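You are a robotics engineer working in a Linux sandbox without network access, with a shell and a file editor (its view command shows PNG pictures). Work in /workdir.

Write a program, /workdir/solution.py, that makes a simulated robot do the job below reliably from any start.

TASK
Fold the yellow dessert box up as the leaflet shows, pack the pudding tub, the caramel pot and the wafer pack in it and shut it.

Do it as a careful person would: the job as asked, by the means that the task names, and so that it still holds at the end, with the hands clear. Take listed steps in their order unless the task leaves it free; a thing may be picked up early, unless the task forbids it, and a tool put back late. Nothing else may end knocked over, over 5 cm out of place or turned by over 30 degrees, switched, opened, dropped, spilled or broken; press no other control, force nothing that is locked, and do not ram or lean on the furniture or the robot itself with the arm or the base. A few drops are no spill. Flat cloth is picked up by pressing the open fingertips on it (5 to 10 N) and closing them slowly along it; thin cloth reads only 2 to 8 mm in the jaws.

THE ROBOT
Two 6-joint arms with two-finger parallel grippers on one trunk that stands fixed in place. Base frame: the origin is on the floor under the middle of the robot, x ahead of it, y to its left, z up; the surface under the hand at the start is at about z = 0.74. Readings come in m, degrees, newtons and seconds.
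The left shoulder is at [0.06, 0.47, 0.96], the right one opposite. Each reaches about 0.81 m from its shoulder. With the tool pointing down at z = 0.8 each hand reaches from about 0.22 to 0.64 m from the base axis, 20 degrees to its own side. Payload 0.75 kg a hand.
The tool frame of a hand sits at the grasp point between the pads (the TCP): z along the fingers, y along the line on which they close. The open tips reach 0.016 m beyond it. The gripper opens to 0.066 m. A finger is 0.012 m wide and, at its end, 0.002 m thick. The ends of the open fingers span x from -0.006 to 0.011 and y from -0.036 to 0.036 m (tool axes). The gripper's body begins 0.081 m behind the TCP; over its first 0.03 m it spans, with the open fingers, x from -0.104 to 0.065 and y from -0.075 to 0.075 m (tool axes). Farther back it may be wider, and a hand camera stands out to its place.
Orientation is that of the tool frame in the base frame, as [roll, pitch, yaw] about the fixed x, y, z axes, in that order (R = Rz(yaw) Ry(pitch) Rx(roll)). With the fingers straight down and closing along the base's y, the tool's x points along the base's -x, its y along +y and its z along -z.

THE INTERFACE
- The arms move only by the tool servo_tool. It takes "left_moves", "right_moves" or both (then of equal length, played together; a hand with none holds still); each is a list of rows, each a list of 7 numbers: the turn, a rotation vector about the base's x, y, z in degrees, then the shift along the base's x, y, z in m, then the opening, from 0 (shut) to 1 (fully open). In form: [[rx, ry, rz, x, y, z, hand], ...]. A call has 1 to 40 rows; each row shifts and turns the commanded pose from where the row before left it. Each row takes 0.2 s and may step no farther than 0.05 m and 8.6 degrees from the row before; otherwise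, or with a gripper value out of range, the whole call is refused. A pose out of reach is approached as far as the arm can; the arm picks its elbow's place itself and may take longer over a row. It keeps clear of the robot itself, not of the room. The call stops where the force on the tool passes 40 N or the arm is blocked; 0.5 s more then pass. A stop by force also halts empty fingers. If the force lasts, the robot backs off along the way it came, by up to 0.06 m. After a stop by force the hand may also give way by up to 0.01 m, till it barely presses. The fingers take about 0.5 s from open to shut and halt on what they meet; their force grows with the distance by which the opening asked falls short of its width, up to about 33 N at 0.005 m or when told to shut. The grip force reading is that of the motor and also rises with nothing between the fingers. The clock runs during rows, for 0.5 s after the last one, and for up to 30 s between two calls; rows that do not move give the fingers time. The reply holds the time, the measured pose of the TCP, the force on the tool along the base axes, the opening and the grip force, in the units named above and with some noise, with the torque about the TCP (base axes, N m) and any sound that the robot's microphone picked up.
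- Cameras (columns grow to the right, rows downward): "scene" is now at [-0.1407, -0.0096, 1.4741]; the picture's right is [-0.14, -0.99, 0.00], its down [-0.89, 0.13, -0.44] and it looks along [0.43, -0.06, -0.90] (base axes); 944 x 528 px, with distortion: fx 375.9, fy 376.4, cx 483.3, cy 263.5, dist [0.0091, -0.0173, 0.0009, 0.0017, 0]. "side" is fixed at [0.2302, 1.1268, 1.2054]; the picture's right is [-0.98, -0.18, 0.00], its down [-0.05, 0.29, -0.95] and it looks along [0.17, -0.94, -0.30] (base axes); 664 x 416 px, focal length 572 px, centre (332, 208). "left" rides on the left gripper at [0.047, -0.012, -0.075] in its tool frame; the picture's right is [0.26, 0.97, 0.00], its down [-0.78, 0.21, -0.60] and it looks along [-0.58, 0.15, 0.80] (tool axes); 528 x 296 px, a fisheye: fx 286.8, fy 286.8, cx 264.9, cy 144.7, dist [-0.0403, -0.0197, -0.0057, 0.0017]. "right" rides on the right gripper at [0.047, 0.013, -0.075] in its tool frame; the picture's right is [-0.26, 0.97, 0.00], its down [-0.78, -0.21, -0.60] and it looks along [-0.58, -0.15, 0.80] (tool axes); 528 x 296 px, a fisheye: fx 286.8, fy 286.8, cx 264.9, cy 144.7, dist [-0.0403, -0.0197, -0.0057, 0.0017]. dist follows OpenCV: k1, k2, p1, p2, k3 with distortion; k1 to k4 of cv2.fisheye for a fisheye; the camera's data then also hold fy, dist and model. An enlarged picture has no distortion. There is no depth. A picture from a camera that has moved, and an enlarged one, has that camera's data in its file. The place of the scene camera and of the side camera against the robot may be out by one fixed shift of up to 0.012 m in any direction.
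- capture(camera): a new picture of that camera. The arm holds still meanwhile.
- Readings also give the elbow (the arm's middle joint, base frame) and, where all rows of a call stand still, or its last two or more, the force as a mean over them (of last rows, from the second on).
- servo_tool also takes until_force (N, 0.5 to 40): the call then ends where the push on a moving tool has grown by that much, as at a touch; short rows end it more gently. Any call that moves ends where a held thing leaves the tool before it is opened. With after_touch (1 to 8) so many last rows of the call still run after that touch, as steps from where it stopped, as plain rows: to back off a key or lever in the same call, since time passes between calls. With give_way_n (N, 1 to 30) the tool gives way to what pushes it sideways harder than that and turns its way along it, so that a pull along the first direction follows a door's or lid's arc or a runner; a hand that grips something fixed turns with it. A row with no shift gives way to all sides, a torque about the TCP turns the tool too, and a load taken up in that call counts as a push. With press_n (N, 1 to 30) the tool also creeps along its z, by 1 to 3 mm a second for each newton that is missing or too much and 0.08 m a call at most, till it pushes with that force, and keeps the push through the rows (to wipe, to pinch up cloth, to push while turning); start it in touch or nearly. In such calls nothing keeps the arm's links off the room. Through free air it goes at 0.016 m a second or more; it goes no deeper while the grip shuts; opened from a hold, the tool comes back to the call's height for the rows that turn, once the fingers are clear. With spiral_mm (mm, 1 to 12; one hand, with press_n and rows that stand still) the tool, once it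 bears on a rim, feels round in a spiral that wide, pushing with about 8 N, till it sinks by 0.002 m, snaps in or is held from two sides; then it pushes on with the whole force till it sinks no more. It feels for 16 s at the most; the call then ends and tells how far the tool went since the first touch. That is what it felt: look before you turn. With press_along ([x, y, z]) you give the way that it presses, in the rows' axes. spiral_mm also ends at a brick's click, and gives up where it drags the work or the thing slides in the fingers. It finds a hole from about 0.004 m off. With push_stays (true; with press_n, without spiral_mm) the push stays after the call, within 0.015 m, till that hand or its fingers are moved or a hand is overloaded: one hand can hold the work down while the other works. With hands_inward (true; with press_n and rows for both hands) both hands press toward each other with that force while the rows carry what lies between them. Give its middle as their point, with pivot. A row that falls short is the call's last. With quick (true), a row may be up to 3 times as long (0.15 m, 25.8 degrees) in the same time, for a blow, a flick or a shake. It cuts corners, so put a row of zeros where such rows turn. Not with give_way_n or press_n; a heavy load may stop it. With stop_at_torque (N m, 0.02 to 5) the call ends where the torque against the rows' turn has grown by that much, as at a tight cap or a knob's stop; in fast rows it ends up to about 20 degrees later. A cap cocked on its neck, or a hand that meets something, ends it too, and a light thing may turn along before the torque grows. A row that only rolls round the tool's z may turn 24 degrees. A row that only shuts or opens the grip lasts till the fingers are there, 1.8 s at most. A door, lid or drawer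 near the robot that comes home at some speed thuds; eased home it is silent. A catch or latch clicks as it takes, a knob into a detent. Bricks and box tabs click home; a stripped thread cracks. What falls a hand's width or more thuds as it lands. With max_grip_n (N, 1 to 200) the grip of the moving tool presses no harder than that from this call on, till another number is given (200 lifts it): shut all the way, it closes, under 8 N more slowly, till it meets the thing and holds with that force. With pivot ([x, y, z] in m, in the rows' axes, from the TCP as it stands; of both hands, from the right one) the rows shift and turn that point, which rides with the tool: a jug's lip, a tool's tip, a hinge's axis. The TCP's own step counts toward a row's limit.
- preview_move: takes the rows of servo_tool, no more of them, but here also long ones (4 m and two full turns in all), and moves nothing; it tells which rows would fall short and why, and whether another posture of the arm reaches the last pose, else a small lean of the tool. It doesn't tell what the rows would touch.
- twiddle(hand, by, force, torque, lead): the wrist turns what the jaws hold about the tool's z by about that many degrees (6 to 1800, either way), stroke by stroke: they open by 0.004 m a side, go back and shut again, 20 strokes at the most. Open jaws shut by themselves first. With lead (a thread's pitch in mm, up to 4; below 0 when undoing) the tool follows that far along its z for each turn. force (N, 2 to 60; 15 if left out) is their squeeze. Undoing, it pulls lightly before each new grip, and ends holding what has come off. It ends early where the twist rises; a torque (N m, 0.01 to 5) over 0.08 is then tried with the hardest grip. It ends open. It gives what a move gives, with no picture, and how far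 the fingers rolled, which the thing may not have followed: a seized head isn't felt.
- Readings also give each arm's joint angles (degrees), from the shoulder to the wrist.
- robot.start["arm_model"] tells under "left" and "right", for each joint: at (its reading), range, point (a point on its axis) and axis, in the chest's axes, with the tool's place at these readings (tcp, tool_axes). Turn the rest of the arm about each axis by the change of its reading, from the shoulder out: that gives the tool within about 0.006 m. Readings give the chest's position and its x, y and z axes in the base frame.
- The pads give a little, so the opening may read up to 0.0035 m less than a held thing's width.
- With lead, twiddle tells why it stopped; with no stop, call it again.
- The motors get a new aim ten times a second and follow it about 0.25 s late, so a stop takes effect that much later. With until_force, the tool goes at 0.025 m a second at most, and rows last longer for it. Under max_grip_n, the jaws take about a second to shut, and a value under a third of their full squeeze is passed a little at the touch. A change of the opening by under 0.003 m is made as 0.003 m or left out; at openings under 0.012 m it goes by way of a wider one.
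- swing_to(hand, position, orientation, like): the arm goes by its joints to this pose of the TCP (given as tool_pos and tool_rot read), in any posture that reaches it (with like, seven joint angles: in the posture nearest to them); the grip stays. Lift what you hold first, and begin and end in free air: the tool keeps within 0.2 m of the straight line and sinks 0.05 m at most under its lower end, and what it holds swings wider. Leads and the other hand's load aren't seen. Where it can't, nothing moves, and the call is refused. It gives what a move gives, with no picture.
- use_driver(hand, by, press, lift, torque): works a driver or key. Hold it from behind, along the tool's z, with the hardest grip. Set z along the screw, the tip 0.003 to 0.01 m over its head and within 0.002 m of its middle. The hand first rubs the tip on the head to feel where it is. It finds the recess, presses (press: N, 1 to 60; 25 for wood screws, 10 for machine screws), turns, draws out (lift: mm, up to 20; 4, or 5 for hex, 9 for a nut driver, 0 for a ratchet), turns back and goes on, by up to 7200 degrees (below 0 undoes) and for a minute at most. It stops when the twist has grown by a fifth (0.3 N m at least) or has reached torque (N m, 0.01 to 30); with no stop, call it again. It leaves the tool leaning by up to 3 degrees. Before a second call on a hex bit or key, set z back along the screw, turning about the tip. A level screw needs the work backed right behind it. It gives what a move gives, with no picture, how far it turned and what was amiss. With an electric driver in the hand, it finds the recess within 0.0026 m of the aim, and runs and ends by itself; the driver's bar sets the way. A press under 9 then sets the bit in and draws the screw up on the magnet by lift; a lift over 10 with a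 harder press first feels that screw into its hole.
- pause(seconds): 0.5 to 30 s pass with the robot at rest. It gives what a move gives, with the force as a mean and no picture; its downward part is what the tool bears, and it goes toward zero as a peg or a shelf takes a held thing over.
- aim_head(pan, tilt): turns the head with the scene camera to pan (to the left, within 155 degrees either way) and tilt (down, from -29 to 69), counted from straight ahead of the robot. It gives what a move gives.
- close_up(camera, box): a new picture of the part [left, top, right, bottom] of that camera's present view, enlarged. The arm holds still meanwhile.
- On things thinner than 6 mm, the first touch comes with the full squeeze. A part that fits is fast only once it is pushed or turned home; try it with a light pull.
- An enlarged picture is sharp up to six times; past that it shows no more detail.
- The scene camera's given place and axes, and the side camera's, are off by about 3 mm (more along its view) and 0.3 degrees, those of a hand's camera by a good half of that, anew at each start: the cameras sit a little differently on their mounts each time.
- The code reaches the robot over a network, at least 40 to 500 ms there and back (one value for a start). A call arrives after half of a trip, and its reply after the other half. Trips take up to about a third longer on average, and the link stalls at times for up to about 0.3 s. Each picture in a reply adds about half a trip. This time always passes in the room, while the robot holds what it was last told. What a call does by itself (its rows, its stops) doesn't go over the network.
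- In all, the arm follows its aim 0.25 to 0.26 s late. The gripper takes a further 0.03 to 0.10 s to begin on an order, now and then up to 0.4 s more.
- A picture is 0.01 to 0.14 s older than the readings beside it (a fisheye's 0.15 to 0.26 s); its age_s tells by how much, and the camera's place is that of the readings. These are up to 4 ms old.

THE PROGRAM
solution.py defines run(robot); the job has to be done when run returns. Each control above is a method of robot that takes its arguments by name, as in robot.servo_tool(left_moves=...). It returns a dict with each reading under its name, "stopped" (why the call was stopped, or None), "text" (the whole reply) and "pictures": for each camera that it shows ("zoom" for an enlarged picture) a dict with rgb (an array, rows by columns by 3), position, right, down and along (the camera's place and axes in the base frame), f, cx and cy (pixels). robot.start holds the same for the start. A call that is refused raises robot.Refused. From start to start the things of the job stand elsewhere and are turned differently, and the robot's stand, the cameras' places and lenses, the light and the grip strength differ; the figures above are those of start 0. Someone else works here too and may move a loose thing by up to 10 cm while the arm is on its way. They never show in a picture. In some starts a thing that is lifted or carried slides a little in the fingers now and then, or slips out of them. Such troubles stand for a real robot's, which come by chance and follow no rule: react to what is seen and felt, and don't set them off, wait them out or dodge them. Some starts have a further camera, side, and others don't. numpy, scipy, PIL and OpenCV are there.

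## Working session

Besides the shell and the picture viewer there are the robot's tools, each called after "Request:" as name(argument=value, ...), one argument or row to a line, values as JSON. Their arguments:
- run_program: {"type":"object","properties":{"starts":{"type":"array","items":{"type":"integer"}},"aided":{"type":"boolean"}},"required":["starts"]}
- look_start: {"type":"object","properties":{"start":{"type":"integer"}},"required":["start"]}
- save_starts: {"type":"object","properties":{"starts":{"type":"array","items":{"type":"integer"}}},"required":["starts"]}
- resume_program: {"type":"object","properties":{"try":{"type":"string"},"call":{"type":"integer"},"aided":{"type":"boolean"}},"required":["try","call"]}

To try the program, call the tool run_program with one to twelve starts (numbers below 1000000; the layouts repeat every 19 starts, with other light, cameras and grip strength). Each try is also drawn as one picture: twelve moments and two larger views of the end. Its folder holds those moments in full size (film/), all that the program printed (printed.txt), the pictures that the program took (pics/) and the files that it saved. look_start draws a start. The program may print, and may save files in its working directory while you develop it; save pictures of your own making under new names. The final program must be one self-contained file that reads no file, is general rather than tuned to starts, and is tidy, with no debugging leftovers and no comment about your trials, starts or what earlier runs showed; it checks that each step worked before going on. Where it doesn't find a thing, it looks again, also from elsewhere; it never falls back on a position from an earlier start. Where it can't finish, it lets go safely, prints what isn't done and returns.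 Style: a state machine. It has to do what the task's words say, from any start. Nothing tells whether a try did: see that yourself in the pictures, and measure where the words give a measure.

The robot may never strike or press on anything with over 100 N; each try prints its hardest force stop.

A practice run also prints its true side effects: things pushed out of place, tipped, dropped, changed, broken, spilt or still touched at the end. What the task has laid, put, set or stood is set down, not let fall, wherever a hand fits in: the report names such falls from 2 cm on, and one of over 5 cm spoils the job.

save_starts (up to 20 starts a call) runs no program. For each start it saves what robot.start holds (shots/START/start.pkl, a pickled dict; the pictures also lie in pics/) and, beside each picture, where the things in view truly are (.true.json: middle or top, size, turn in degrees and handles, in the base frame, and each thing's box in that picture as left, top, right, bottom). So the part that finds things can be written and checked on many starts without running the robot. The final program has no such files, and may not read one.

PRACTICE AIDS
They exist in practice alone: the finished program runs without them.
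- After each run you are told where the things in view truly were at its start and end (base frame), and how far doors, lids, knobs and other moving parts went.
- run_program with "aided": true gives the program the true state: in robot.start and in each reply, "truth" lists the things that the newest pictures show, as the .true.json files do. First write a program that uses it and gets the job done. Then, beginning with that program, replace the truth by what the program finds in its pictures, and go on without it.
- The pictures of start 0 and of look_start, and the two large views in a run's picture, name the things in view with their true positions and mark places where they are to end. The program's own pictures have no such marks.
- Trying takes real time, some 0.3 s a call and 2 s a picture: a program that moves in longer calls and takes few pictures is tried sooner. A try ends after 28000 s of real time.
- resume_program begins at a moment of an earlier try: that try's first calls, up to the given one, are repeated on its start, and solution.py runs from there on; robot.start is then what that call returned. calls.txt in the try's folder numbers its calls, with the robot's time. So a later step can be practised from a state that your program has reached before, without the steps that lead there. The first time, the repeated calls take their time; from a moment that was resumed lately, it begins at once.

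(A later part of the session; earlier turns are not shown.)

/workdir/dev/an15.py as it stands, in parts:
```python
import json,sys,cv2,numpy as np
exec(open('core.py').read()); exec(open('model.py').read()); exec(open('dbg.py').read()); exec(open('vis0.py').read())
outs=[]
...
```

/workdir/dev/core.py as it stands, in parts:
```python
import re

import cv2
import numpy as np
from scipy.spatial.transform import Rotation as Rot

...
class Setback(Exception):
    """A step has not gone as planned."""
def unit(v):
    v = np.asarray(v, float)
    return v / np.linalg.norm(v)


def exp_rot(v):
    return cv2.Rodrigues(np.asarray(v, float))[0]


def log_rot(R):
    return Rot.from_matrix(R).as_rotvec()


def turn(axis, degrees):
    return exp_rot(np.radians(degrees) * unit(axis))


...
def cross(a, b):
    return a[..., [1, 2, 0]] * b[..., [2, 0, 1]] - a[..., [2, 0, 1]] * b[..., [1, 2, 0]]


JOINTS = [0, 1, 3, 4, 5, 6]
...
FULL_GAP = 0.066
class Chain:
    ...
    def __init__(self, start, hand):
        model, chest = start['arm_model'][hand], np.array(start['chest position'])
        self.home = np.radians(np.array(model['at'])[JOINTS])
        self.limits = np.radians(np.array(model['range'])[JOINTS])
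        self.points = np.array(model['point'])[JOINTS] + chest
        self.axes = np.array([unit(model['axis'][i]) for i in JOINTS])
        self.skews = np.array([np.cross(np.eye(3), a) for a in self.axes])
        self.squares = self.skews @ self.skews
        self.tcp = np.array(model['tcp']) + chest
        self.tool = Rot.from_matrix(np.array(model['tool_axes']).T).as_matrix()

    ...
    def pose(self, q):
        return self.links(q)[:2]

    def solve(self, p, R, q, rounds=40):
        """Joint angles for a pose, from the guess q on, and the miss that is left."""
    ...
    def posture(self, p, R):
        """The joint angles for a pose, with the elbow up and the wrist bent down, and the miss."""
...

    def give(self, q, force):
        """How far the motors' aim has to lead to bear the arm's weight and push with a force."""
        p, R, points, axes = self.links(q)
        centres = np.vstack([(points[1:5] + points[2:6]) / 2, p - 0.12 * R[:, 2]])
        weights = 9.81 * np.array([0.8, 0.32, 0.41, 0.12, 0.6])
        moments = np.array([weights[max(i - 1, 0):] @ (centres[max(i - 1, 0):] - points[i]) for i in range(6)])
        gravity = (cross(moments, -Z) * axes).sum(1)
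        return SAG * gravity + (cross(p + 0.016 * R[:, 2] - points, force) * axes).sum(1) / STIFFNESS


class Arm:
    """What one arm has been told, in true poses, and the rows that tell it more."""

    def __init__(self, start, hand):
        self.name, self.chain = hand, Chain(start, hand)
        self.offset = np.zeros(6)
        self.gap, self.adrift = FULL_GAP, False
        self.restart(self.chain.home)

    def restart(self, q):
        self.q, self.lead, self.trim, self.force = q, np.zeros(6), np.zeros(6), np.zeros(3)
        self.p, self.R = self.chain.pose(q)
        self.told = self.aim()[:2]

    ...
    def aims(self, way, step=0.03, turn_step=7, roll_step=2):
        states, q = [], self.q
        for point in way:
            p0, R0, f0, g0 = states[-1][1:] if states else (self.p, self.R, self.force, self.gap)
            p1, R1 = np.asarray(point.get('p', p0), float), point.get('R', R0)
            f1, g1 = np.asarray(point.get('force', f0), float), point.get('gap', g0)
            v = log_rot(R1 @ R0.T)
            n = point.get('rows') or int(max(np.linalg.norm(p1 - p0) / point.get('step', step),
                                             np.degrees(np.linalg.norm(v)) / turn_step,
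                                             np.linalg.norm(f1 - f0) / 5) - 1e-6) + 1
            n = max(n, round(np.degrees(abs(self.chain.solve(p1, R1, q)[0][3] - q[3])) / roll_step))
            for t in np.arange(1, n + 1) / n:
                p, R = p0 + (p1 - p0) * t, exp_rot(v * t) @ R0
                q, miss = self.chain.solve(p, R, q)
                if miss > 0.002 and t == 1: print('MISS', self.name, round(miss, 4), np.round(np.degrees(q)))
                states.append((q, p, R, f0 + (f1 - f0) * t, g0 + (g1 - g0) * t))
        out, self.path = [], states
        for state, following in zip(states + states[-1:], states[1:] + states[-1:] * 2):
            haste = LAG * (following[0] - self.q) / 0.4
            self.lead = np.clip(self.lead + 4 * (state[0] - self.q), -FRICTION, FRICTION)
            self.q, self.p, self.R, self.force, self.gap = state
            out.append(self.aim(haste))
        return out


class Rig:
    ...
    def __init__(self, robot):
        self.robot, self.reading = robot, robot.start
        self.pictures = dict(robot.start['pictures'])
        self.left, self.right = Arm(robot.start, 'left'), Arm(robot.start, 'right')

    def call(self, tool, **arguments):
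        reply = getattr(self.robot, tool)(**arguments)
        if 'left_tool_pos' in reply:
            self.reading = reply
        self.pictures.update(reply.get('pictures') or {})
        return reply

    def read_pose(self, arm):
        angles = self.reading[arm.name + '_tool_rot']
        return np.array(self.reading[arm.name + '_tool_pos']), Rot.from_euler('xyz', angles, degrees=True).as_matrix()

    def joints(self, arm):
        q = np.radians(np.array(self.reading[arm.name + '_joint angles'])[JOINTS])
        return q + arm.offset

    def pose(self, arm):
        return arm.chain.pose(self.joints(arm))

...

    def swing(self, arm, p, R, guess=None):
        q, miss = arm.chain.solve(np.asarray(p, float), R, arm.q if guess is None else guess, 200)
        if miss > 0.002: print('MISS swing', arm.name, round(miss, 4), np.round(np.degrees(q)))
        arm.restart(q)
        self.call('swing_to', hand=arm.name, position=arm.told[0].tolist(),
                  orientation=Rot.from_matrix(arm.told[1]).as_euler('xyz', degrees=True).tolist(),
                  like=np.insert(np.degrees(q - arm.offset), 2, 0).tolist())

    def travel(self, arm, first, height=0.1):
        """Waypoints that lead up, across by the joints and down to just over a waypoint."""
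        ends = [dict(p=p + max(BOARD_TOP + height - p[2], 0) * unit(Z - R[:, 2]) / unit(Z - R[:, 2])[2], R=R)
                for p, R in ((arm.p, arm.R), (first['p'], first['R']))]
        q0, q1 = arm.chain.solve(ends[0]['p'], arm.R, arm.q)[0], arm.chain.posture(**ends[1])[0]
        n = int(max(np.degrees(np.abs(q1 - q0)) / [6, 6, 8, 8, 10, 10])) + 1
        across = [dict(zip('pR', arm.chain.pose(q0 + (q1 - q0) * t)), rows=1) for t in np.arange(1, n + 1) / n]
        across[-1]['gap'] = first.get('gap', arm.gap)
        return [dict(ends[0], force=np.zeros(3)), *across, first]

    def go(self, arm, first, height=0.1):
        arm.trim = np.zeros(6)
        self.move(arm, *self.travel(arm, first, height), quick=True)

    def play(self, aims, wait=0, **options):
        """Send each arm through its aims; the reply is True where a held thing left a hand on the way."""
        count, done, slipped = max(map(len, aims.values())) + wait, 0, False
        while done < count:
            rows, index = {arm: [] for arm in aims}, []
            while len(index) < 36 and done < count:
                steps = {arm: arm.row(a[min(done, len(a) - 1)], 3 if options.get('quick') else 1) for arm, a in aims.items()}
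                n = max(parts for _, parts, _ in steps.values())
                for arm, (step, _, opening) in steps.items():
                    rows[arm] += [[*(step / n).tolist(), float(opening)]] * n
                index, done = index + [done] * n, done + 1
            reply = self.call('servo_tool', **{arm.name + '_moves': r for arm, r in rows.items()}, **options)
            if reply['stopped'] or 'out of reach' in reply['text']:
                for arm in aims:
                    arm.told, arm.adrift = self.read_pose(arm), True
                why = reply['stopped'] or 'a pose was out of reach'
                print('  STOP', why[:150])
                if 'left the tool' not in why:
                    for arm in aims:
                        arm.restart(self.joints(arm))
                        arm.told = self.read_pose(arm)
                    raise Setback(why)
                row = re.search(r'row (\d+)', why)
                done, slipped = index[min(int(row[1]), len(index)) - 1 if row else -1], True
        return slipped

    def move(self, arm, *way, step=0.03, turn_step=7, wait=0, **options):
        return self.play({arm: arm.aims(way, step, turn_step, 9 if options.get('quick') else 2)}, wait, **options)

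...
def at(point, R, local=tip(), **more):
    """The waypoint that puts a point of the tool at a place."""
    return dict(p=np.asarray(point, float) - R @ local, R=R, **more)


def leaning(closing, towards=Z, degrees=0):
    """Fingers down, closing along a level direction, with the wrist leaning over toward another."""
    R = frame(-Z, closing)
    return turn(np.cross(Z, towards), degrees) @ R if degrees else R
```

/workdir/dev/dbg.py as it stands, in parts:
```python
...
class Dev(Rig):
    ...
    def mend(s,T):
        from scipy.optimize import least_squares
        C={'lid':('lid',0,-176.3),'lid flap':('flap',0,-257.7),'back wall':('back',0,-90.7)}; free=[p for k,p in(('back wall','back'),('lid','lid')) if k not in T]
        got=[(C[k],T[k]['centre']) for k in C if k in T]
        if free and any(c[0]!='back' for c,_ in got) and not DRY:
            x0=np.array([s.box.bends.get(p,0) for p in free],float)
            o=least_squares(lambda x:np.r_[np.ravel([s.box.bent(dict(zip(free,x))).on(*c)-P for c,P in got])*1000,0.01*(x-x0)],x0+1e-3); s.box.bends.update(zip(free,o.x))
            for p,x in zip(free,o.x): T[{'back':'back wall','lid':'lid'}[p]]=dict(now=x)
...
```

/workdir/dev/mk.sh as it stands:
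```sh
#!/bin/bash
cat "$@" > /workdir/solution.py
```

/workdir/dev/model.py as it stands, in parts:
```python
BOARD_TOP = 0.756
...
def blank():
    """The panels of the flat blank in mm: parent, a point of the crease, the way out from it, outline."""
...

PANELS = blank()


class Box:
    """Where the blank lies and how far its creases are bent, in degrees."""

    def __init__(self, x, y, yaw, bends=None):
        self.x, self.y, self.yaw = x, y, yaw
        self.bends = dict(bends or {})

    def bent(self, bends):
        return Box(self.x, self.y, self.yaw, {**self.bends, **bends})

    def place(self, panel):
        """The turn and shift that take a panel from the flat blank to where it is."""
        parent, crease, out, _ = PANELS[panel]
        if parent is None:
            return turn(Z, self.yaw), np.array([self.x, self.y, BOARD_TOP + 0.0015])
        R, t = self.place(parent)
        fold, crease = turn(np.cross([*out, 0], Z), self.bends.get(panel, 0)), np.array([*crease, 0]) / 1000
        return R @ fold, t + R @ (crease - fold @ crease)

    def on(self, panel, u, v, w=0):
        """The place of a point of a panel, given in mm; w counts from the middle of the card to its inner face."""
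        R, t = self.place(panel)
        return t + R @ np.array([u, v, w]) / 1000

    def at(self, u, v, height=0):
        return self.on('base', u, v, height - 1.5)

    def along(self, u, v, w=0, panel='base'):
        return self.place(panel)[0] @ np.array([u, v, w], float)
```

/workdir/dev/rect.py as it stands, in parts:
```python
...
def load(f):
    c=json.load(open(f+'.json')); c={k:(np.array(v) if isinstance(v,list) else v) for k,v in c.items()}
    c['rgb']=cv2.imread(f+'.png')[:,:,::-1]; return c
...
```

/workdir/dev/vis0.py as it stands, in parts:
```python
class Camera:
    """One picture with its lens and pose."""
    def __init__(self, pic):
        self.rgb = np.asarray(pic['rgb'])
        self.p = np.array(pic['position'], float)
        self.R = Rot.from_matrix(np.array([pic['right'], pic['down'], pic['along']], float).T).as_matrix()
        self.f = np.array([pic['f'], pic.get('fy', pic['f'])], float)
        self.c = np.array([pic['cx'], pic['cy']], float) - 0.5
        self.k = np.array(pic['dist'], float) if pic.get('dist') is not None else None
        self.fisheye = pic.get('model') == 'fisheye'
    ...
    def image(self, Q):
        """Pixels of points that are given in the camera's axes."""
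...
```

```bash
cd /workdir/dev; cp core.py core_v1.py; cp act.py act_v1.py; cp dbg.py dbg_v1.py; python - <<'EOF'
s=open('model.py').read()
s=s.replace('''PANELS = blank()
''','''PANELS = blank()
NAMES = list(PANELS)


def panel_chart():
    """For each square mm round the blank the number of the panel that lies there, or -1."""
    chart = np.full((640, 320), -1, np.int32)
    for k, name in enumerate(NAMES):
        cv2.fillPoly(chart, [np.int32((np.array(PANELS[name][3]) + (160, 320)) * 16)], k, shift=4)
    return chart


CHART = panel_chart()


def panel_at(uv):
    return CHART[np.clip(uv[..., 1] * 1000 + 320.5, 0, 639).astype(int), np.clip(uv[..., 0] * 1000 + 160.5, 0, 319).astype(int)]


def edge_points(step=5):
    """Points along the edges of all panels: the panel's number, the place on the blank, the way out, and whether it is cut."""
    found = []
    for k, name in enumerate(NAMES):
        corners = np.array(PANELS[name][3], float)
        for a, b in zip(corners, np.roll(corners, -1, 0)):
            length = np.linalg.norm(b - a)
            out = np.cross([*(b - a) / length, 0], Z)
            out *= np.sign(out[:2] @ (a - corners.mean(0)))
            n = int(length / step) * (length > 8)
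            found += [(k, np.r_[a + (b - a) * (2 + (length - 4) * (i + 0.5) / n) / length, 0] / 1000, out) for i in range(n)]
    panel, place, out = map(np.array, zip(*found))
    return panel, place, out, (panel_at(place + 0.002 * out) < 0) & (panel_at(place + 0.006 * out) < 0)


EDGE_PANEL, EDGE_PLACE, EDGE_OUT, EDGE_OPEN = edge_points()
''')
s+='''
    def outline(self):
        """Points on the outline of the upper face of the flat blank, and the way out from each."""
        R, t = self.place('base')
        return (EDGE_PLACE[EDGE_OPEN] + 0.0015 * Z) @ R.T + t, EDGE_OUT[EDGE_OPEN] @ R.T
'''
open('model.py','w').write(s)
EOF
cat > vision.py <<'EOF'


class View:
    """One picture with its lens and pose."""

    def __init__(self, picture):
        self.rgb = np.asarray(picture['rgb'], np.float32)
        self.p = np.array(picture['position'], float)
        self.R = Rot.from_matrix(np.array([picture['right'], picture['down'], picture['along']], float).T).as_matrix()
        self.f = np.array([picture['f'], picture.get('fy', picture['f'])], float)
        self.centre = np.array([picture['cx'], picture['cy']], float) - 0.5
        self.dist, self.fisheye = picture.get('dist'), picture.get('model') == 'fisheye'
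        self.size = np.array(self.rgb.shape[1::-1])

    def moved(self, p, R):
        other = copy.copy(self)
        other.p, other.R = p, R
        return other

    def nudged(self, change):
        return self.moved(self.p + change[:3], exp_rot(change[3:]) @ self.R)

    def project(self, points):
        Q = (np.asarray(points) - self.p) @ self.R
        if self.fisheye:
            r = np.hypot(Q[..., :1], Q[..., 1:2]) + 1e-12
            t = np.minimum(np.arctan2(r, Q[..., 2:]), 1.3)
            xy = Q[..., :2] * t * np.polyval([*self.dist[::-1], 1], t * t) / r
        else:
            xy = Q[..., :2] / np.maximum(Q[..., 2:], 1e-3)
            if self.dist is not None:
                k1, k2, p1, p2, k3 = self.dist
                s = np.minimum((xy * xy).sum(-1, keepdims=True), 2.5)
                xy = xy * (1 + s * (k1 + s * (k2 + s * k3)) + 2 * xy @ [[p2], [p1]]) + s * [p2, p1]
        return xy * self.f + self.centre

    def sees(self, pixels, margin=3):
        return ((pixels >= margin) & (pixels <= self.size - 1 - margin)).all(-1)

    def across(self, points, out, along):
        """The pixels of points on edges, and the directions in the picture that cross the edges outward."""
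        pixels = self.project(points)
        normal = (self.project(points + 0.001 * along) - pixels)[:, ::-1] * [1, -1]
        normal *= np.sign(((self.project(points + 0.001 * out) - pixels) * normal).sum(1, keepdims=True))
        return pixels, normal / (np.linalg.norm(normal, axis=1, keepdims=True) + 1e-12)


def sample(image, pixels):
    """The values of an image between its pixels."""
    flat = np.float32(pixels).reshape(-1, 2)
    rows = np.resize(flat, (len(flat) // 1000 + 1, 1000, 2))
    values = cv2.remap(image, rows, None, cv2.INTER_LINEAR, borderMode=cv2.BORDER_REPLICATE)
    return values.reshape(-1, *image.shape[2:])[:len(flat)].reshape(pixels.shape[:-1] + image.shape[2:])


def yellowness(rgb):
    return np.minimum(rgb[..., 0], 1.3 * rgb[..., 1]) - rgb[..., 2]


def is_card(rgb):
    return yellowness(rgb) > 0.45 * rgb[..., 0] + 6


def level_grid(x, y, z):
    return np.stack(np.broadcast_arrays(x[:, None], y[None], z), -1)


def find_blank(view):
    """The flat blank that best fits the yellow in a picture, or None."""
    x, y, cell = np.arange(0.1, 0.85, 0.004), np.arange(-0.75, 0.65, 0.004), 0.004
    pixels = view.project(level_grid(x, y, BOARD_TOP))
    seen = np.float32(is_card(sample(view.rgb, pixels)) & view.sees(pixels))
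    seen, span, best = np.pad(seen, 40), np.arange(-80, 81) * cell, (0, None)
    for yaw in range(-180, 180, 3):
        shape = np.float32(panel_at(level_grid(span, span, 0) @ turn(Z, yaw)) >= 0)
        fit = cv2.matchTemplate(seen, 2 * shape - cv2.dilate(shape, np.ones((9, 9))), cv2.TM_CCORR) / shape.sum()
        i, j = np.unravel_index(fit.argmax(), fit.shape)
        best = max(best, (fit[i, j], Box(x[0] + (i + 40) * cell, y[0] + (j + 40) * cell, yaw)), key=lambda b: b[0])
    return best[1] if best[0] > 0.7 else None


def outline_edges(view, points, out, reach):
    """Where the picture turns from card to something bright, near each point of an outline."""
    pixels, normal = view.across(points, out, cross(Z, out))
    steps = np.arange(-reach - 3, reach + 3.1, 0.5)
    line = pixels[:, None] + steps[:, None] * normal[:, None]
    yellow, beyond = yellowness(sample(view.rgb, line)), sample(view.rgb, line + 4 * normal[:, None]).max(2)[:, 6:-6]
    inside, drop, slope = yellow[:, 2:-10], yellow[:, 2:-10] - yellow[:, 10:-2], yellow[:, 4:-8] - yellow[:, 8:-4]
    strength = slope * ((drop > 0.55 * inside) & (drop > 30) & (beyond > 0.6 * inside) & view.sees(line[:, 6:-6]))
    i, j = np.arange(len(points)), strength.argmax(1)
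    good = (strength[i, j] > 0) & (j > 0) & (j < strength.shape[1] - 1)
    a, b, c = (slope[i, np.clip(j + k, 0, slope.shape[1] - 1)] for k in (-1, 0, 1))
    offset = steps[6 + j] + 0.25 * np.clip((a - c) / np.minimum(a - 2 * b + c, -1e-6), -1, 1)
    return good, (pixels + offset[:, None] * normal)[good], normal[good]


def sight(view, box, reaches):
    """The pose from which the flat blank looks as in a picture, and the weights of that pose's six parts; or None."""
    points, out = box.outline()
    change, scale = np.zeros(6), np.repeat([0.01, 0.06], 3)
    for reach in reaches:
        good, found, normal = outline_edges(view.nudged(change), points, out, reach)
        if good.sum() < 50:
            return None
        fit = least_squares(lambda c: np.r_[((view.nudged(c).project(points[good]) - found) * normal).sum(1), c / scale * reach / 6],
                            change, loss='cauchy', f_scale=max(0.4, reach / 6), x_scale=scale, xtol=1e-4, ftol=1e-4)
        change = fit.x
    if np.sum(np.abs(fit.fun) < 0.8) < max(50, 0.6 * good.sum()):
        return None
    spread = 0.3 * np.linalg.inv(fit.jac.T @ fit.jac) + np.diag(np.repeat([0.0002, 0.0005], 3) ** 2)
    return view.nudged(change), np.linalg.cholesky(np.linalg.inv(spread)).T


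HAND_SPREAD = np.r_[np.radians([1.2, 0.8, 0.8, 3, 2.5, 3]), [0.002] * 3, np.radians([0.25] * 3)]
SCENE_SPREAD = np.r_[[0.008] * 3, np.radians([0.3] * 3)]


def hand_view(arm, view, errors):
    """A hand camera's picture with its true pose, given the errors of the six joints and of the mount."""
    R = view.R @ arm.mount[1].T
    q = arm.chain.solve(view.p - R @ arm.mount[0], R, view.joints)[0]
    p, R = arm.chain.pose(q + errors[:6])
    return view.moved(p + R @ (arm.mount[0] + errors[6:9]), R @ exp_rot(errors[9:]) @ arm.mount[1])


def calibrate(box, scene, shots):
    """Where the blank lies, the scene camera's error and each arm's errors, from pictures of the flat blank."""
    arms, parts = list(shots), np.cumsum([3, 6, 12])
    spread = np.r_[0.03, 0.03, 0.1, SCENE_SPREAD, HAND_SPREAD, HAND_SPREAD]
    pictures = [(None, scene)] + [(k, view) for k, arm in enumerate(arms) for view in shots[arm]]
    origin, x = box.at(0, 0), np.zeros(len(spread))

    def posed(k, view, x):
        """The picture with its pose against the blank as first guessed."""
        shift, scene_error, *errors = np.split(x * spread, parts)
        view, back = view.nudged(scene_error) if k is None else hand_view(arms[k], view, errors[k]), exp_rot(-shift[2] * Z)
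        return view.moved(origin + back @ (view.p - origin - shift * [1, 1, 0]), back @ view.R)

    def misfit(k, view, seen, weights, x):
        view = posed(k, view, x)
        return weights @ np.r_[view.p - seen.p, log_rot(view.R @ seen.R.T)]

    for reaches in (40, 28, 18, 10, 5, 3, 3), (12, 6, 4, 3, 3):
        sights = [(k, view, *found) for k, view in pictures if (found := sight(posed(k, view, x), box, reaches))]
        for softness in 300, 30, 10, 5, 5:
            H, g, errors = np.eye(len(x)), x.copy(), []
            for one in sights:
                e, J = misfit(*one, x), np.zeros((6, len(x)))
                for i in [0, 1, 2, *(range(3, 9) if one[0] is None else 9 + 12 * one[0] + np.arange(12))]:
                    J[:, i] = (misfit(*one, x + 0.01 * np.eye(len(x))[i]) - e) / 0.01
                weight = 1 / (1 + e @ e / softness ** 2)
                H, g, errors = H + weight * J.T @ J, g + weight * J.T @ e, errors + [np.sqrt(e @ e)]
            x = x - np.linalg.solve(H, g)
    agreeing = [one[0] for one, e in zip(sights, errors) if e < 8]
    calibrate.log = [(one[0], round(e, 1)) for one, e in zip(sights, errors)], np.linalg.inv(H) * np.outer(spread, spread)
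    if None not in agreeing or min(agreeing.count(0), agreeing.count(1)) < 4:
        raise Setback('the pictures of the blank do not agree')
    shift, scene_error, *errors = np.split(x * spread, parts)
    return Box(box.x + shift[0], box.y + shift[1], box.yaw + np.degrees(shift[2])), scene_error, dict(zip(arms, errors))


def viewpoints(arm, box, view, count=8):
    """Poses, unlike each other, from which a hand's camera sees much of the blank."""
    points, side, found = box.outline()[0], np.sign(arm.chain.points[0, 1]), []
    for yaw, (towards, lean), v in itertools.product(range(0, 360, 30), ((Z, 0), (side * Y, 22), (side * Y, 45), (-X, 25), (side * Y - X, 35)),
                                                     (90, -10, -120)):
        R = leaning(turn(Z, yaw) @ Y, towards, lean)
        axes = R @ arm.mount[1]
        gaze = unit(axes[:, 2] - 0.2 * axes[:, 1])
        eye = box.at(0, v) - 0.25 * gaze
        p = eye - R @ arm.mount[0]
        wrist = p - 0.216 * R[:, 2]
        if p[2] < BOARD_TOP + 0.085 or min(p[0], wrist[0]) < 0.27 or max(p[0], wrist[0]) > box.x + 0.1:
            continue
        if np.linalg.norm(wrist - arm.chain.points[1]) < 0.585 and view.sees(view.moved(eye, axes).project(points)).sum() > 110:
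            q, miss = arm.chain.posture(p, R)
            if miss < 1e-4 and abs(q[3]) < 1.5 and 0.4 < q[4] < 2.1 and abs(q[5]) < 2.9:
                found.append((q, dict(p=p, R=R)))
    chosen = found[:1]
    while len(chosen) < min(count, len(found)):
        chosen.append(max(found, key=lambda f: min(np.linalg.norm((f[0] - c[0]) * [2, 2, 2, 2, 2, 0.7]) for c in chosen)))
    return [pose for _, pose in sorted(chosen, key=lambda c: c[0][5])]
EOF
python - <<'EOF'
s=open('/workdir/dev/core.py').read()
s=s.replace("import re\n","import copy\nimport itertools\nimport re\n").replace("from scipy.spatial.transform","from scipy.optimize import least_squares\nfrom scipy.spatial.transform")
s=s.replace("""        self.offset = np.zeros(6)
""","""        self.offset = np.zeros(6)
        view, (p, R) = View(start['pictures'][hand]), read_pose(start, hand)
        self.mount = R.T @ (view.p - p), R.T @ view.R
""")
s=s.replace('''class Arm:
''','''def read_pose(reading, hand):
    return np.array(reading[hand + '_tool_pos']), Rot.from_euler('xyz', reading[hand + '_tool_rot'], degrees=True).as_matrix()


class Arm:
''')
s=s.replace("""    def read_pose(self, arm):
        angles = self.reading[arm.name + '_tool_rot']
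        return np.array(self.reading[arm.name + '_tool_pos']), Rot.from_euler('xyz', angles, degrees=True).as_matrix()

""","").replace("self.read_pose(arm)","read_pose(self.reading, arm.name)")
open('/workdir/dev/core.py','w').write(s)
EOF
cat > an19.py <<'EOF'
import pickle,json,time
exec(''.join(open(f).read() for f in('core.py','model.py','vision.py'))); np.set_printoptions(precision=2,suppress=True,linewidth=200)
OFF={0:([-0.18,-0.3,0.32,1.16,-0.77,0.81],[-0.97,-0.28,0.17,2.24,0.86,-0.39]),6:([.78,.4,-.97,-2.85,2.09,-2.71],[.75,0,-.18,-3.42,.51,2.05]),3:([.75,-.07,.26,-2.03,-.59,1.47],[.76,.26,-.2,-1.47,-.08,1.27])}
for s in(0,3,6):
    st,log=pickle.load(open(f'/workdir/runs/016_start{s}/cal.pkl','rb')); arms={h:Arm(st,h) for h in('left','right')}
    T={t['name']:t for t in json.load(open(f'/workdir/shots/{s}/pics/000_scene.true.json'))['things']}['yellow dessert box']
    t=time.time(); box=find_blank(View(dict(log)['scene']['pictures']['scene'])); print(s,box.__dict__,T['centre'],T['yaw'],time.time()-t)
    for sel in slice(0,8),slice(8,16),slice(0,22):
        shots={}
        for h,a in arms.items():
            shots[a]=[View(r['pictures'][h]) for k,r in log if k==h][sel]
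            for v in shots[a]: R=v.R@a.mount[1].T; v.joints=a.chain.posture(v.p-R@a.mount[0],R)[0]
        t=time.time(); b,se,er=calibrate(box,View(dict(log)['zoom']['pictures']['zoom']),shots)
        print('  box',np.array([b.x*1000,b.y*1000,b.yaw]),'scene',se[:3]*1000,np.degrees(se[3:]),'t',round(time.time()-t,1),[e for k,e in calibrate.log[0]] if sel.stop<20 else '')
        for (a,e),o in zip(er.items(),OFF[s]): print('     ',np.degrees(e[:6])-o,e[6:9]*1000)
for s in(13,17,6,15):
    st=pickle.load(open(f'/workdir/shots/{s}/start.pkl','rb')); box=find_blank(View(st['pictures']['scene'])); print(s,box.__dict__)
    for h in('left','right'):
        a=Arm(st,h); t=time.time(); V=viewpoints(a,box,View(st['pictures'][h])); print(h,len(V),round(time.time()-t,1),np.degrees(np.ptp([a.chain.posture(**v)[0] for v in V],axis=0)) if V else '')
EOF
python an19.py
```

```text
0 {'x': np.float64(0.396), 'y': np.float64(-0.030000000000000027), 'yaw': 0, 'bends': {}} [0.397, -0.026, 0.757] 180.0 0.2854757308959961Traceback (most recent call last):
  File "/workdir/dev/an19.py", line 13, in <module>
    t=time.time(); b,se,er=calibrate(box,View(dict(log)['zoom']['pictures']['zoom']),shots)
                           ~~~~~~~~~^^^^^^^^^^^^^^^^^^^^^^^^^^^^^^^^^^^^^^^^^^^^^^^^^^^^^^^
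  File "<string>", line 535, in calibrate
Setback: the pictures of the blank do not agree
```

```bash
cd /workdir/dev; sed -i "s/t=time.time(); b,se,er=calibrate(box,View(dict(log)\['zoom'\]\['pictures'\]\['zoom'\]),shots)/t=time.time()\n        try: b,se,er=calibrate(box,View(dict(log)['zoom']['pictures']['zoom']),shots)\n        except Setback: print(calibrate.log[0]); continue/" an19.py; python an19.py; python -c "
exec(''.join(open(f).read() for f in('core.py','model.py','vision.py')))
print(len(EDGE_OPEN),EDGE_OPEN.sum())"
```

```text
0 {'x': np.float64(0.396), 'y': np.float64(-0.030000000000000027), 'yaw': 0, 'bends': {}} [0.397, -0.026, 0.757] 180.0 0.2690391540527344
[(None, np.float64(0.3)), (0, np.float64(1.9)), (0, np.float64(3.8)), (0, np.float64(4.3)), (0, np.float64(2.7)), (0, np.float64(1.8)), (0, np.float64(3.4)), (0, np.float64(2.8)), (0, np.float64(3.4)), (1, np.float64(10.2)), (1, np.float64(6.4)), (1, np.float64(12.3)), (1, np.float64(8.7)), (1, np.float64(6.9)), (1, np.float64(8.8)), (1, np.float64(15.2)), (1, np.float64(17.2))]
  box [399.07 -26.74  -0.72] scene [ 6.03  4.08 -5.66] [-0.07 -0.    0.01] t 1.5 [np.float64(0.1), np.float64(0.9), np.float64(1.5), np.float64(2.0), np.float64(1.4), np.float64(2.0), np.float64(2.2), np.float64(1.2), np.float64(18.5), np.float64(1.4), np.float64(2.4), np.float64(1.7), np.float64(1.9)]
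      [-0.15  0.26 -0.43  0.03  0.15 -0.5 ] [-1.11 -1.55 -0.73]
      [-0.28  0.15 -0.33  0.03 -1.57 -0.09] [-1.85 -0.7   1.09]
  box [398.68 -27.52  -0.73] scene [ 5.63  3.42 -5.68] [-0.07 -0.   -0.  ] t 4.2 
      [-0.1   0.22 -0.42  0.05  0.1  -0.44] [-0.59 -1.43 -0.11]
      [-0.21 -0.04 -0.05 -0.08 -1.6   0.04] [-1.59 -0.62  1.37]
3 {'x': np.float64(0.45999999999999996), 'y': np.float64(-0.04200000000000004), 'yaw': 0, 'bends': {}} [0.445, -0.038, 0.757] -179.0 0.32394933700561523
  box [446.51 -36.09   0.74] scene [ 0.35  1.62 -5.37] [-0.08  0.28  0.37] t 3.2 [np.float64(0.2), np.float64(1.7), np.float64(1.8), np.float64(0.7), np.float64(1.0), np.float64(1.3), np.float64(1.4), np.float64(1.2), np.float64(1.4), np.float64(19.0), np.float64(1.9), np.float64(1.9), np.float64(8.1), np.float64(3.4), np.float64(2.9), np.float64(2.6), np.float64(2.6)]
      [-0.19  0.08 -0.06 -0.06  0.1  -0.15] [-1.51  1.3  -1.8 ]
      [-0.01 -0.14 -0.12  0.05  0.03 -0.26] [ 0.94 -1.58  0.92]
[(None, np.float64(0.2)), (0, np.float64(5.6)), (0, np.float64(5.1)), (0, np.float64(4.1)), (0, np.float64(2.3)), (0, np.float64(8.8)), (0, np.float64(3.8)), (0, np.float64(17.3)), (0, np.float64(2.4)), (1, np.float64(1.7)), (1, np.float64(2.9)), (1, np.float64(1.8))]
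  box [446.55 -36.45   0.72] scene [ 0.38  1.5  -5.41] [-0.09  0.28  0.35] t 7.1 
      [-0.18  0.08 -0.09 -0.04  0.09 -0.21] [-1.39  1.5  -1.53]
      [-0.04 -0.14 -0.09  0.    0.03 -0.2 ] [ 0.89 -1.19  0.9 ]
6 {'x': np.float64(0.504), 'y': np.float64(-0.05799999999999994), 'yaw': 0, 'bends': {}} [0.497, -0.063, 0.757] -180.0 0.25880980491638184
  box [490.45 -61.91   0.61] scene [-9.42 -6.16 -1.61] [-0.41  0.11  0.63] t 2.6 [np.float64(0.3), np.float64(1.9), np.float64(1.0), np.float64(4.0), np.float64(1.7), np.float64(2.5), np.float64(3.5), np.float64(2.0), np.float64(2.3), np.float64(19.2), np.float64(3.4), np.float64(14.3), np.float64(9.9), np.float64(5.6), np.float64(14.0), np.float64(4.2), np.float64(2.6)]
      [ 0.35 -0.09  0.47  0.09 -0.02  0.32] [ 2.57 -0.96 -2.17]
      [ 0.32 -0.22  0.51  0.28 -0.51 -0.2 ] [-0.6   0.05  1.03]
  box [491.97 -61.48   0.39] scene [-7.71 -3.44 -1.57] [-0.4   0.11  0.41] t 1.8 [np.float64(0.2), np.float64(100.8), np.float64(0.7), np.float64(3.8), np.float64(2.9), np.float64(3.7), np.float64(0.9), np.float64(6.1), np.float64(4.5), np.float64(3.8), np.float64(5.3), np.float64(14.8), np.float64(12.5), np.float64(11.5), np.float64(6.9), np.float64(5.1), np.float64(5.8)]
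      [ 0.16 -0.42  0.7   0.03 -4.14 -0.09] [ 1.75 -0.2  -0.05]
      [ 0.47  0.44 -0.02  0.25 -0.54  0.41] [ 0.09  3.09 -1.72]
[(None, np.float64(0.4)), (0, np.float64(41.9)), (0, np.float64(52.9)), (0, np.float64(49.2)), (0, np.float64(44.0)), (0, np.float64(44.5)), (0, np.float64(13.0)), (0, np.float64(15.7)), (0, np.float64(14.6)), (0, np.float64(60.8)), (0, np.float64(10.2)), (0, np.float64(10.7)), (0, np.float64(38.1)), (0, np.float64(60.9)), (0, np.float64(21.6)), (0, np.float64(19.3)), (0, np.float64(57.3)), (0, np.float64(35.8)), (0, np.float64(20.2)), (0, np.float64(35.3)), (0, np.float64(32.0)), (1, np.float64(21.1)), (1, np.float64(1.9)), (1, np.float64(10.9)), (1, np.float64(5.2)), (1, np.float64(14.8)), (1, np.float64(18.6)), (1, np.float64(4.8)), (1, np.float64(4.6)), (1, np.float64(5.4)), (1, np.float64(7.2)), (1, np.float64(8.3)), (1, np.float64(4.6)), (1, np.float64(14.4)), (1, np.float64(20.6)), (1, np.float64(18.4)), (1, np.float64(4.5)), (1, np.float64(8.8)), (1, np.float64(3.8)), (1, np.float64(9.2)), (1, np.float64(16.7)), (1, np.float64(10.1)), (1, np.float64(10.3))]
13 {'x': np.float64(0.45199999999999996), 'y': np.float64(-0.29), 'yaw': 0, 'bends': {}}
left 6 0.0 [ 12.39   7.75  21.15  65.61  11.12 149.87]
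right 8 0.3 [ 68.45  45.    76.74  91.83  53.92 314.92]
17 {'x': np.float64(0.44400000000000006), 'y': np.float64(-0.254), 'yaw': 0, 'bends': {}}
left 8 0.0 [ 21.66  19.77  41.78  68.27  25.14 282.89]
right 8 0.3 [ 68.39  47.33  58.88  96.81  54.37 312.93]
6 {'x': np.float64(0.5), 'y': np.float64(-0.05399999999999994), 'yaw': 0, 'bends': {}}
left 8 0.1 [ 35.78  31.64  58.43  86.32  46.05 318.02]
right 8 0.2 [ 44.57  37.59  64.55  86.3   49.92 310.69]
15 {'x': np.float64(0.44400000000000006), 'y': np.float64(0.006000000000000005), 'yaw': 0, 'bends': {}}
left 8 0.2 [ 45.03  33.95  78.03  96.97  48.67 316.06]
right 8 0.2 [ 46.52  31.97  73.08  95.8   59.01 315.02]
1031 273
```

```bash
cd /workdir/dev; python - <<'EOF'
s=open('an19.py').read()
s=s.replace("for v in shots[a]: R=v.R@a.mount[1].T; v.joints=a.chain.posture(v.p-R@a.mount[0],R)[0]","for v,r in zip(shots[a],[r for k,r in log if k==h][sel]): v.joints=np.radians(np.array(r[h+'_joint angles'])[JOINTS])")
s=s.replace("[e for k,e in calibrate.log[0]] if sel.stop<20 else ''","np.array([e for k,e in calibrate.log[0]]).round(1)").replace("print(calibrate.log[0])","print('FAIL',np.array([e for k,e in calibrate.log[0]]))")
s=s[:s.index('for s in(13')]
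open('an19.py','w').write(s)
EOF
python an19.py
```

```text
0 {'x': np.float64(0.396), 'y': np.float64(-0.030000000000000027), 'yaw': 0, 'bends': {}} [0.397, -0.026, 0.757] 180.0 0.19656109809875488Traceback (most recent call last):
  File "/workdir/dev/an19.py", line 12, in <module>
    for v,r in zip(shots[a],[r for k,r in log if k==h][sel]): v.joints=np.radians(np.array(r[h+'_joint angles'])[JOINTS])
                                                                                           ~^^^^^^^^^^^^^^^^^^^
KeyError: 'left_joint angles'
```

```bash
cd /workdir/dev; python - <<'EOF'
s=open('an19.py').read()
s=s.replace("v.joints=np.radians(np.array(r[h+'_joint angles'])[JOINTS])","R=v.R@a.mount[1].T; v.joints,m=a.chain.solve(v.p-R@a.mount[0],R,a.chain.home,200); (m>1e-4 or v.joints[4]<.2) and sel.stop>20 and print('odd',h,round(m,4),np.degrees(v.joints))")
open('an19.py','w').write(s)
EOF
python an19.py
```

```text
0 {'x': np.float64(0.396), 'y': np.float64(-0.030000000000000027), 'yaw': 0, 'bends': {}} [0.397, -0.026, 0.757] 180.0 0.28824543952941895
FAIL [ 0.4  1.8  3.5  3.9  2.4  1.7  3.1  2.6  3.2  6.9  3.5 10.4  8.  13.4 11.3 20. ]
  box [399.09 -26.75  -0.72] scene [ 6.08  4.01 -5.63] [-0.07  0.    0.01] t 1.5 [ 0.1  0.9  1.6  1.9  1.4  2.   2.2  1.2 18.5  1.4  2.4  1.7  2. ]
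      [-0.16  0.26 -0.43  0.03  0.15 -0.5 ] [-1.1  -1.56 -0.7 ]
      [-0.28  0.15 -0.34  0.02 -1.57 -0.09] [-1.83 -0.66  1.07]
odd left 0.038 [ 43.91  34.49  81.13  28.42  39.93 175.  ]
odd left 0.0355 [ 60.73  33.16  73.73   2.13  54.   175.  ]
odd right 0.0 [ 46.1    2.79 129.49  68.7    7.64 100.49]
odd right 0.16 [ 41.59  29.68  87.4   -3.04  41.07 175.  ]
  box [398.6  -27.65  -0.77] scene [ 5.57  3.65 -5.68] [-0.07 -0.   -0.04] t 4.6 [ 0.2  2.9  4.7  4.7  3.4  2.4  3.6  1.1  2.   1.5  2.3  1.5  2.2  2.2  2.3  2.3 18.3 35.8  2.6  2.6  3.8 31.7  3.1 30.2 29.9  6.6  3.8  8.3  5.5  4.7  3.4  3.9  4.3  5.3 11.5  4.4  4.6]
      [-0.09  0.23 -0.43  0.05  0.09 -0.46] [-0.66 -1.47 -0.15]
      [-0.18 -0.05 -0.06 -0.12 -1.53  0.1 ] [-1.43 -0.61  1.49]
3 {'x': np.float64(0.45999999999999996), 'y': np.float64(-0.04200000000000004), 'yaw': 0, 'bends': {}} [0.445, -0.038, 0.757] -179.0 0.23837828636169434
  box [446.5  -36.07   0.74] scene [ 0.33  1.63 -5.4 ] [-0.09  0.28  0.37] t 3.2 [ 0.2  1.7  1.9  0.7  1.   1.4  1.4  1.2  1.4 17.8  1.9  2.   8.2  3.3  2.9  2.6  2.6]
      [-0.19  0.07 -0.06 -0.06  0.09 -0.15] [-1.51  1.3  -1.79]
      [-0.01 -0.13 -0.12  0.04  0.03 -0.26] [ 0.94 -1.58  0.91]
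FAIL [ 0.3  5.6  5.3  4.2  2.3  8.6  3.8 17.3  2.3  2.   3.5  1.7]
odd left 0.0352 [ 41.39  43.42  65.47  26.97  46.95 175.  ]
odd left 0.0352 [ 57.06  41.61  59.49   4.    60.02 175.  ]
odd left 0.0343 [ 53.96  40.48  64.81  13.12  51.45 175.  ]
odd right 0.0001 [ 37.64  21.99 104.8   11.61  31.56 175.  ]
odd right 0.0019 [ 37.46  34.63  82.44  27.38  42.99 175.  ]
odd right 0.0008 [ 45.47  67.27  10.31  -4.92 104.39  -5.44]
  box [446.5  -36.24   0.71] scene [ 0.33  1.9  -5.43] [-0.09  0.28  0.34] t 7.4 [  0.2   2.1   2.1   0.8   1.2   2.8   1.2   1.2   1.4   2.    0.5   3.    1.9   1.8  29.2  29.2  30.    1.5   2.    2.7 149.2  17.8   2.4   2.2   8.5   3.6   2.9   2.8   2.7   2.    3.2   2.9   1.8
   1.9   2.1   2.4   2.3]
      [-0.19  0.07 -0.06 -0.05  0.1  -0.21] [-1.39  1.42 -1.61]
      [-0.03 -0.09 -0.13  0.01  0.03 -0.19] [ 0.91 -1.33  0.73]
6 {'x': np.float64(0.504), 'y': np.float64(-0.05799999999999994), 'yaw': 0, 'bends': {}} [0.497, -0.063, 0.757] -180.0 0.2598133087158203
FAIL [  0.4   2.6   2.2   2.8 178.  178.8   1.5  14.8   3.4  11.5   8.4   8.9 133.5   4.1   3. ]
FAIL [  0.2 101.3   0.7   3.6   3.    3.6   0.9   6.6   4.6   3.2   4.2   9.   11.4  11.8   4.8]
odd left 0.0411 [ 53.81  44.33  73.44  -6.24  21.06 175.  ]
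odd left 0.0404 [ 58.72  44.2   64.94 -24.15  41.8  175.  ]
odd left 0.0357 [ 45.36  43.53  69.15  20.76  34.8  175.  ]
odd left 0.0353 [ 40.72  40.45  65.02  22.59  44.7  175.  ]
odd left 0.0 [42.62 35.5  93.33 93.79  9.74 86.86]
odd left 0.0353 [ 41.95  44.42  64.51  41.25  33.65 175.  ]
odd left 0.0002 [  28.22   41.64   70.18   50.55   55.49 -175.  ]
odd right 0.0339 [ 21.58  42.78  65.03  28.36  64.52 175.  ]
odd right 0.0 [ 32.53  15.31 118.91 103.29   9.1   84.93]
odd right 0.0356 [ 52.87  30.28  88.56 -12.65  26.69 175.  ]
odd right 0.0368 [ 53.99  42.02  61.06 -16.95  60.02 175.  ]
FAIL [  0.4  29.4  21.1  19.4   5.3  45.2  15.6   6.   23.1  46.6  23.    7.4  43.2  35.9  23.   63.7  24.5   1.7   4.7   4.4  27.3 138.5   3.    4.1   4.9   5.7   3.5   4.2  27.4   2.2   7.7   4.5   4.3
   9.2   4.7   6.4]
```

```bash
cd /workdir/dev; python - <<'EOF'
s=open('core.py').read()
a=s.index("    def swing(self"); b=s.index("    def travel(")
s=s[:a]+'''    def regain(self, arm):
        """After a call was cut short, make sure again of what the arm has been told."""
        arm.restart(arm.q)
        self.call('swing_to', hand=arm.name, position=arm.told[0].tolist(),
                  orientation=Rot.from_matrix(arm.told[1]).as_euler('xyz', degrees=True).tolist(),
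                  like=np.insert(np.degrees(arm.q - arm.offset), 2, 0).tolist())
        arm.adrift = False

'''+s[b:]
s=s.replace('''        arm.trim = np.zeros(6)
        self.move(arm, *self.travel(arm, first, height), quick=True)
''','''        arm.trim, way = np.zeros(6), self.travel(arm, first, height)
        if arm.adrift:
            self.move(arm, way[0])
            self.regain(arm)
        self.move(arm, *way, quick=True, wait=wait)
''').replace("def go(self, arm, first, height=0.1):","def go(self, arm, first, height=0.1, wait=0):")
s=s.replace("                if miss > 0.002 and t == 1: print('MISS', self.name, round(miss, 4), np.round(np.degrees(q)))\n","")
s=s.replace("                print('  STOP', why[:150])\n","")
s=s.replace("        self.gap, self.adrift = FULL_GAP, False\n","        self.gap, self.adrift, self.busy = FULL_GAP, False, None\n        self.side = np.sign(self.chain.points[0, 1])\n")
s=s.replace('''        self.pictures = dict(robot.start['pictures'])
''','''        self.heard = ''
''').replace('''        self.pictures.update(reply.get('pictures') or {})
''','''        self.heard += ' '.join(re.findall(r'heard: (.*)', reply['text']))
''')
s=s.replace('''    def give(self''','''    def slack(self, p, R):
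        """How much farther than a pose the arm could reach."""
        return 0.6 - np.linalg.norm(p - 0.216 * R[:, 2] - self.points[1])

    def give(self''')
s=s.replace('''    def restart(self, q):''','''    def correct(self, errors):
        self.q, self.offset, self.errors = self.q + errors[:6] - self.offset, errors[:6], errors
        self.p, self.R = self.chain.pose(self.q)

    def restart(self, q):''')
open('core.py','w').write(s)
s=open('vision.py').read()
s=s.replace("points, side, found = box.outline()[0], np.sign(arm.chain.points[0, 1]), []","points, side, found = box.outline()[0], arm.side, []").replace("np.linalg.norm(wrist - arm.chain.points[1]) < 0.585","arm.chain.slack(p, R) > 0.015")
open('vision.py','w').write(s)
EOF
cat > eyes.py <<'EOF'


class Eyes(Rig):
    """The robot with what it knows of the things in front of it."""

    def __init__(self, robot):
        super().__init__(robot)
        self.scene, self.scene_error = None, np.zeros(6)
        self.box, self.board, self.things = None, None, {}

    def picture(self, camera):
        return View(self.call('capture', camera=camera)['pictures'][camera])

    def aim_head(self, pan, tilt):
        self.call('aim_head', pan=pan, tilt=tilt)
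        self.scene = self.picture('scene')

    def close_up(self, points):
        """An enlarged picture from the scene camera that shows all these points."""
        pixels = self.scene.nudged(self.scene_error).project(points)
        frame = np.r_[np.maximum(pixels.min(0) - 5, 0), np.minimum(pixels.max(0) + 5, self.scene.size)]
        return View(self.call('close_up', camera='scene', box=frame.tolist())['pictures']['zoom']).nudged(self.scene_error)

    def shoot(self, arm):
        """Pictures of the flat blank from a hand's camera."""
        views = []
        for pose in viewpoints(arm, self.box, View(self.robot.start['pictures'][arm.name])):
            self.go(arm, pose, wait=6)
            views.append(self.picture(arm.name))
            views[-1].joints = self.joints(arm) - arm.offset
        return views
EOF
cat > e31.py <<'EOF'
import pickle
def run(robot):
    b=Eyes(robot); L={}
    def park(a): b.go(a,dict(p=np.array([0.32,a.side*0.45,0.95]),R=leaning(-a.side*X)))
    def pack(v): return dict(v.__dict__,rgb=v.rgb.astype(np.uint8))
    park(b.left); park(b.right); b.aim_head(0,54); L['wide']=pack(b.scene); b.box=find_blank(b.scene)
    L['scene']=pack(b.close_up(b.box.outline()[0]))
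    x,y=b.box.x,b.box.y
    L['things']=pack(b.close_up(np.array([[x+i*.19,y+j,z] for i in(-1,1) for j in(.14,.5) for z in(.74,.8)])))
    for a in b.left,b.right:
        L[a.name]=[pack(v) for v in b.shoot(a)]; park(a)
    L['after']=pack(b.close_up(b.box.outline()[0]))
    pickle.dump(({k:v for k,v in robot.start.items()},b.box.__dict__,L),open('cal.pkl','wb')); print(len(L['left']),len(L['right']))
EOF
./mk.sh core.py model.py vision.py eyes.py e31.py; for s in 13 6 5; do python fake.py $s 2>&1 | tail -5; done
```

```text
6 8
8 8
8 8
```

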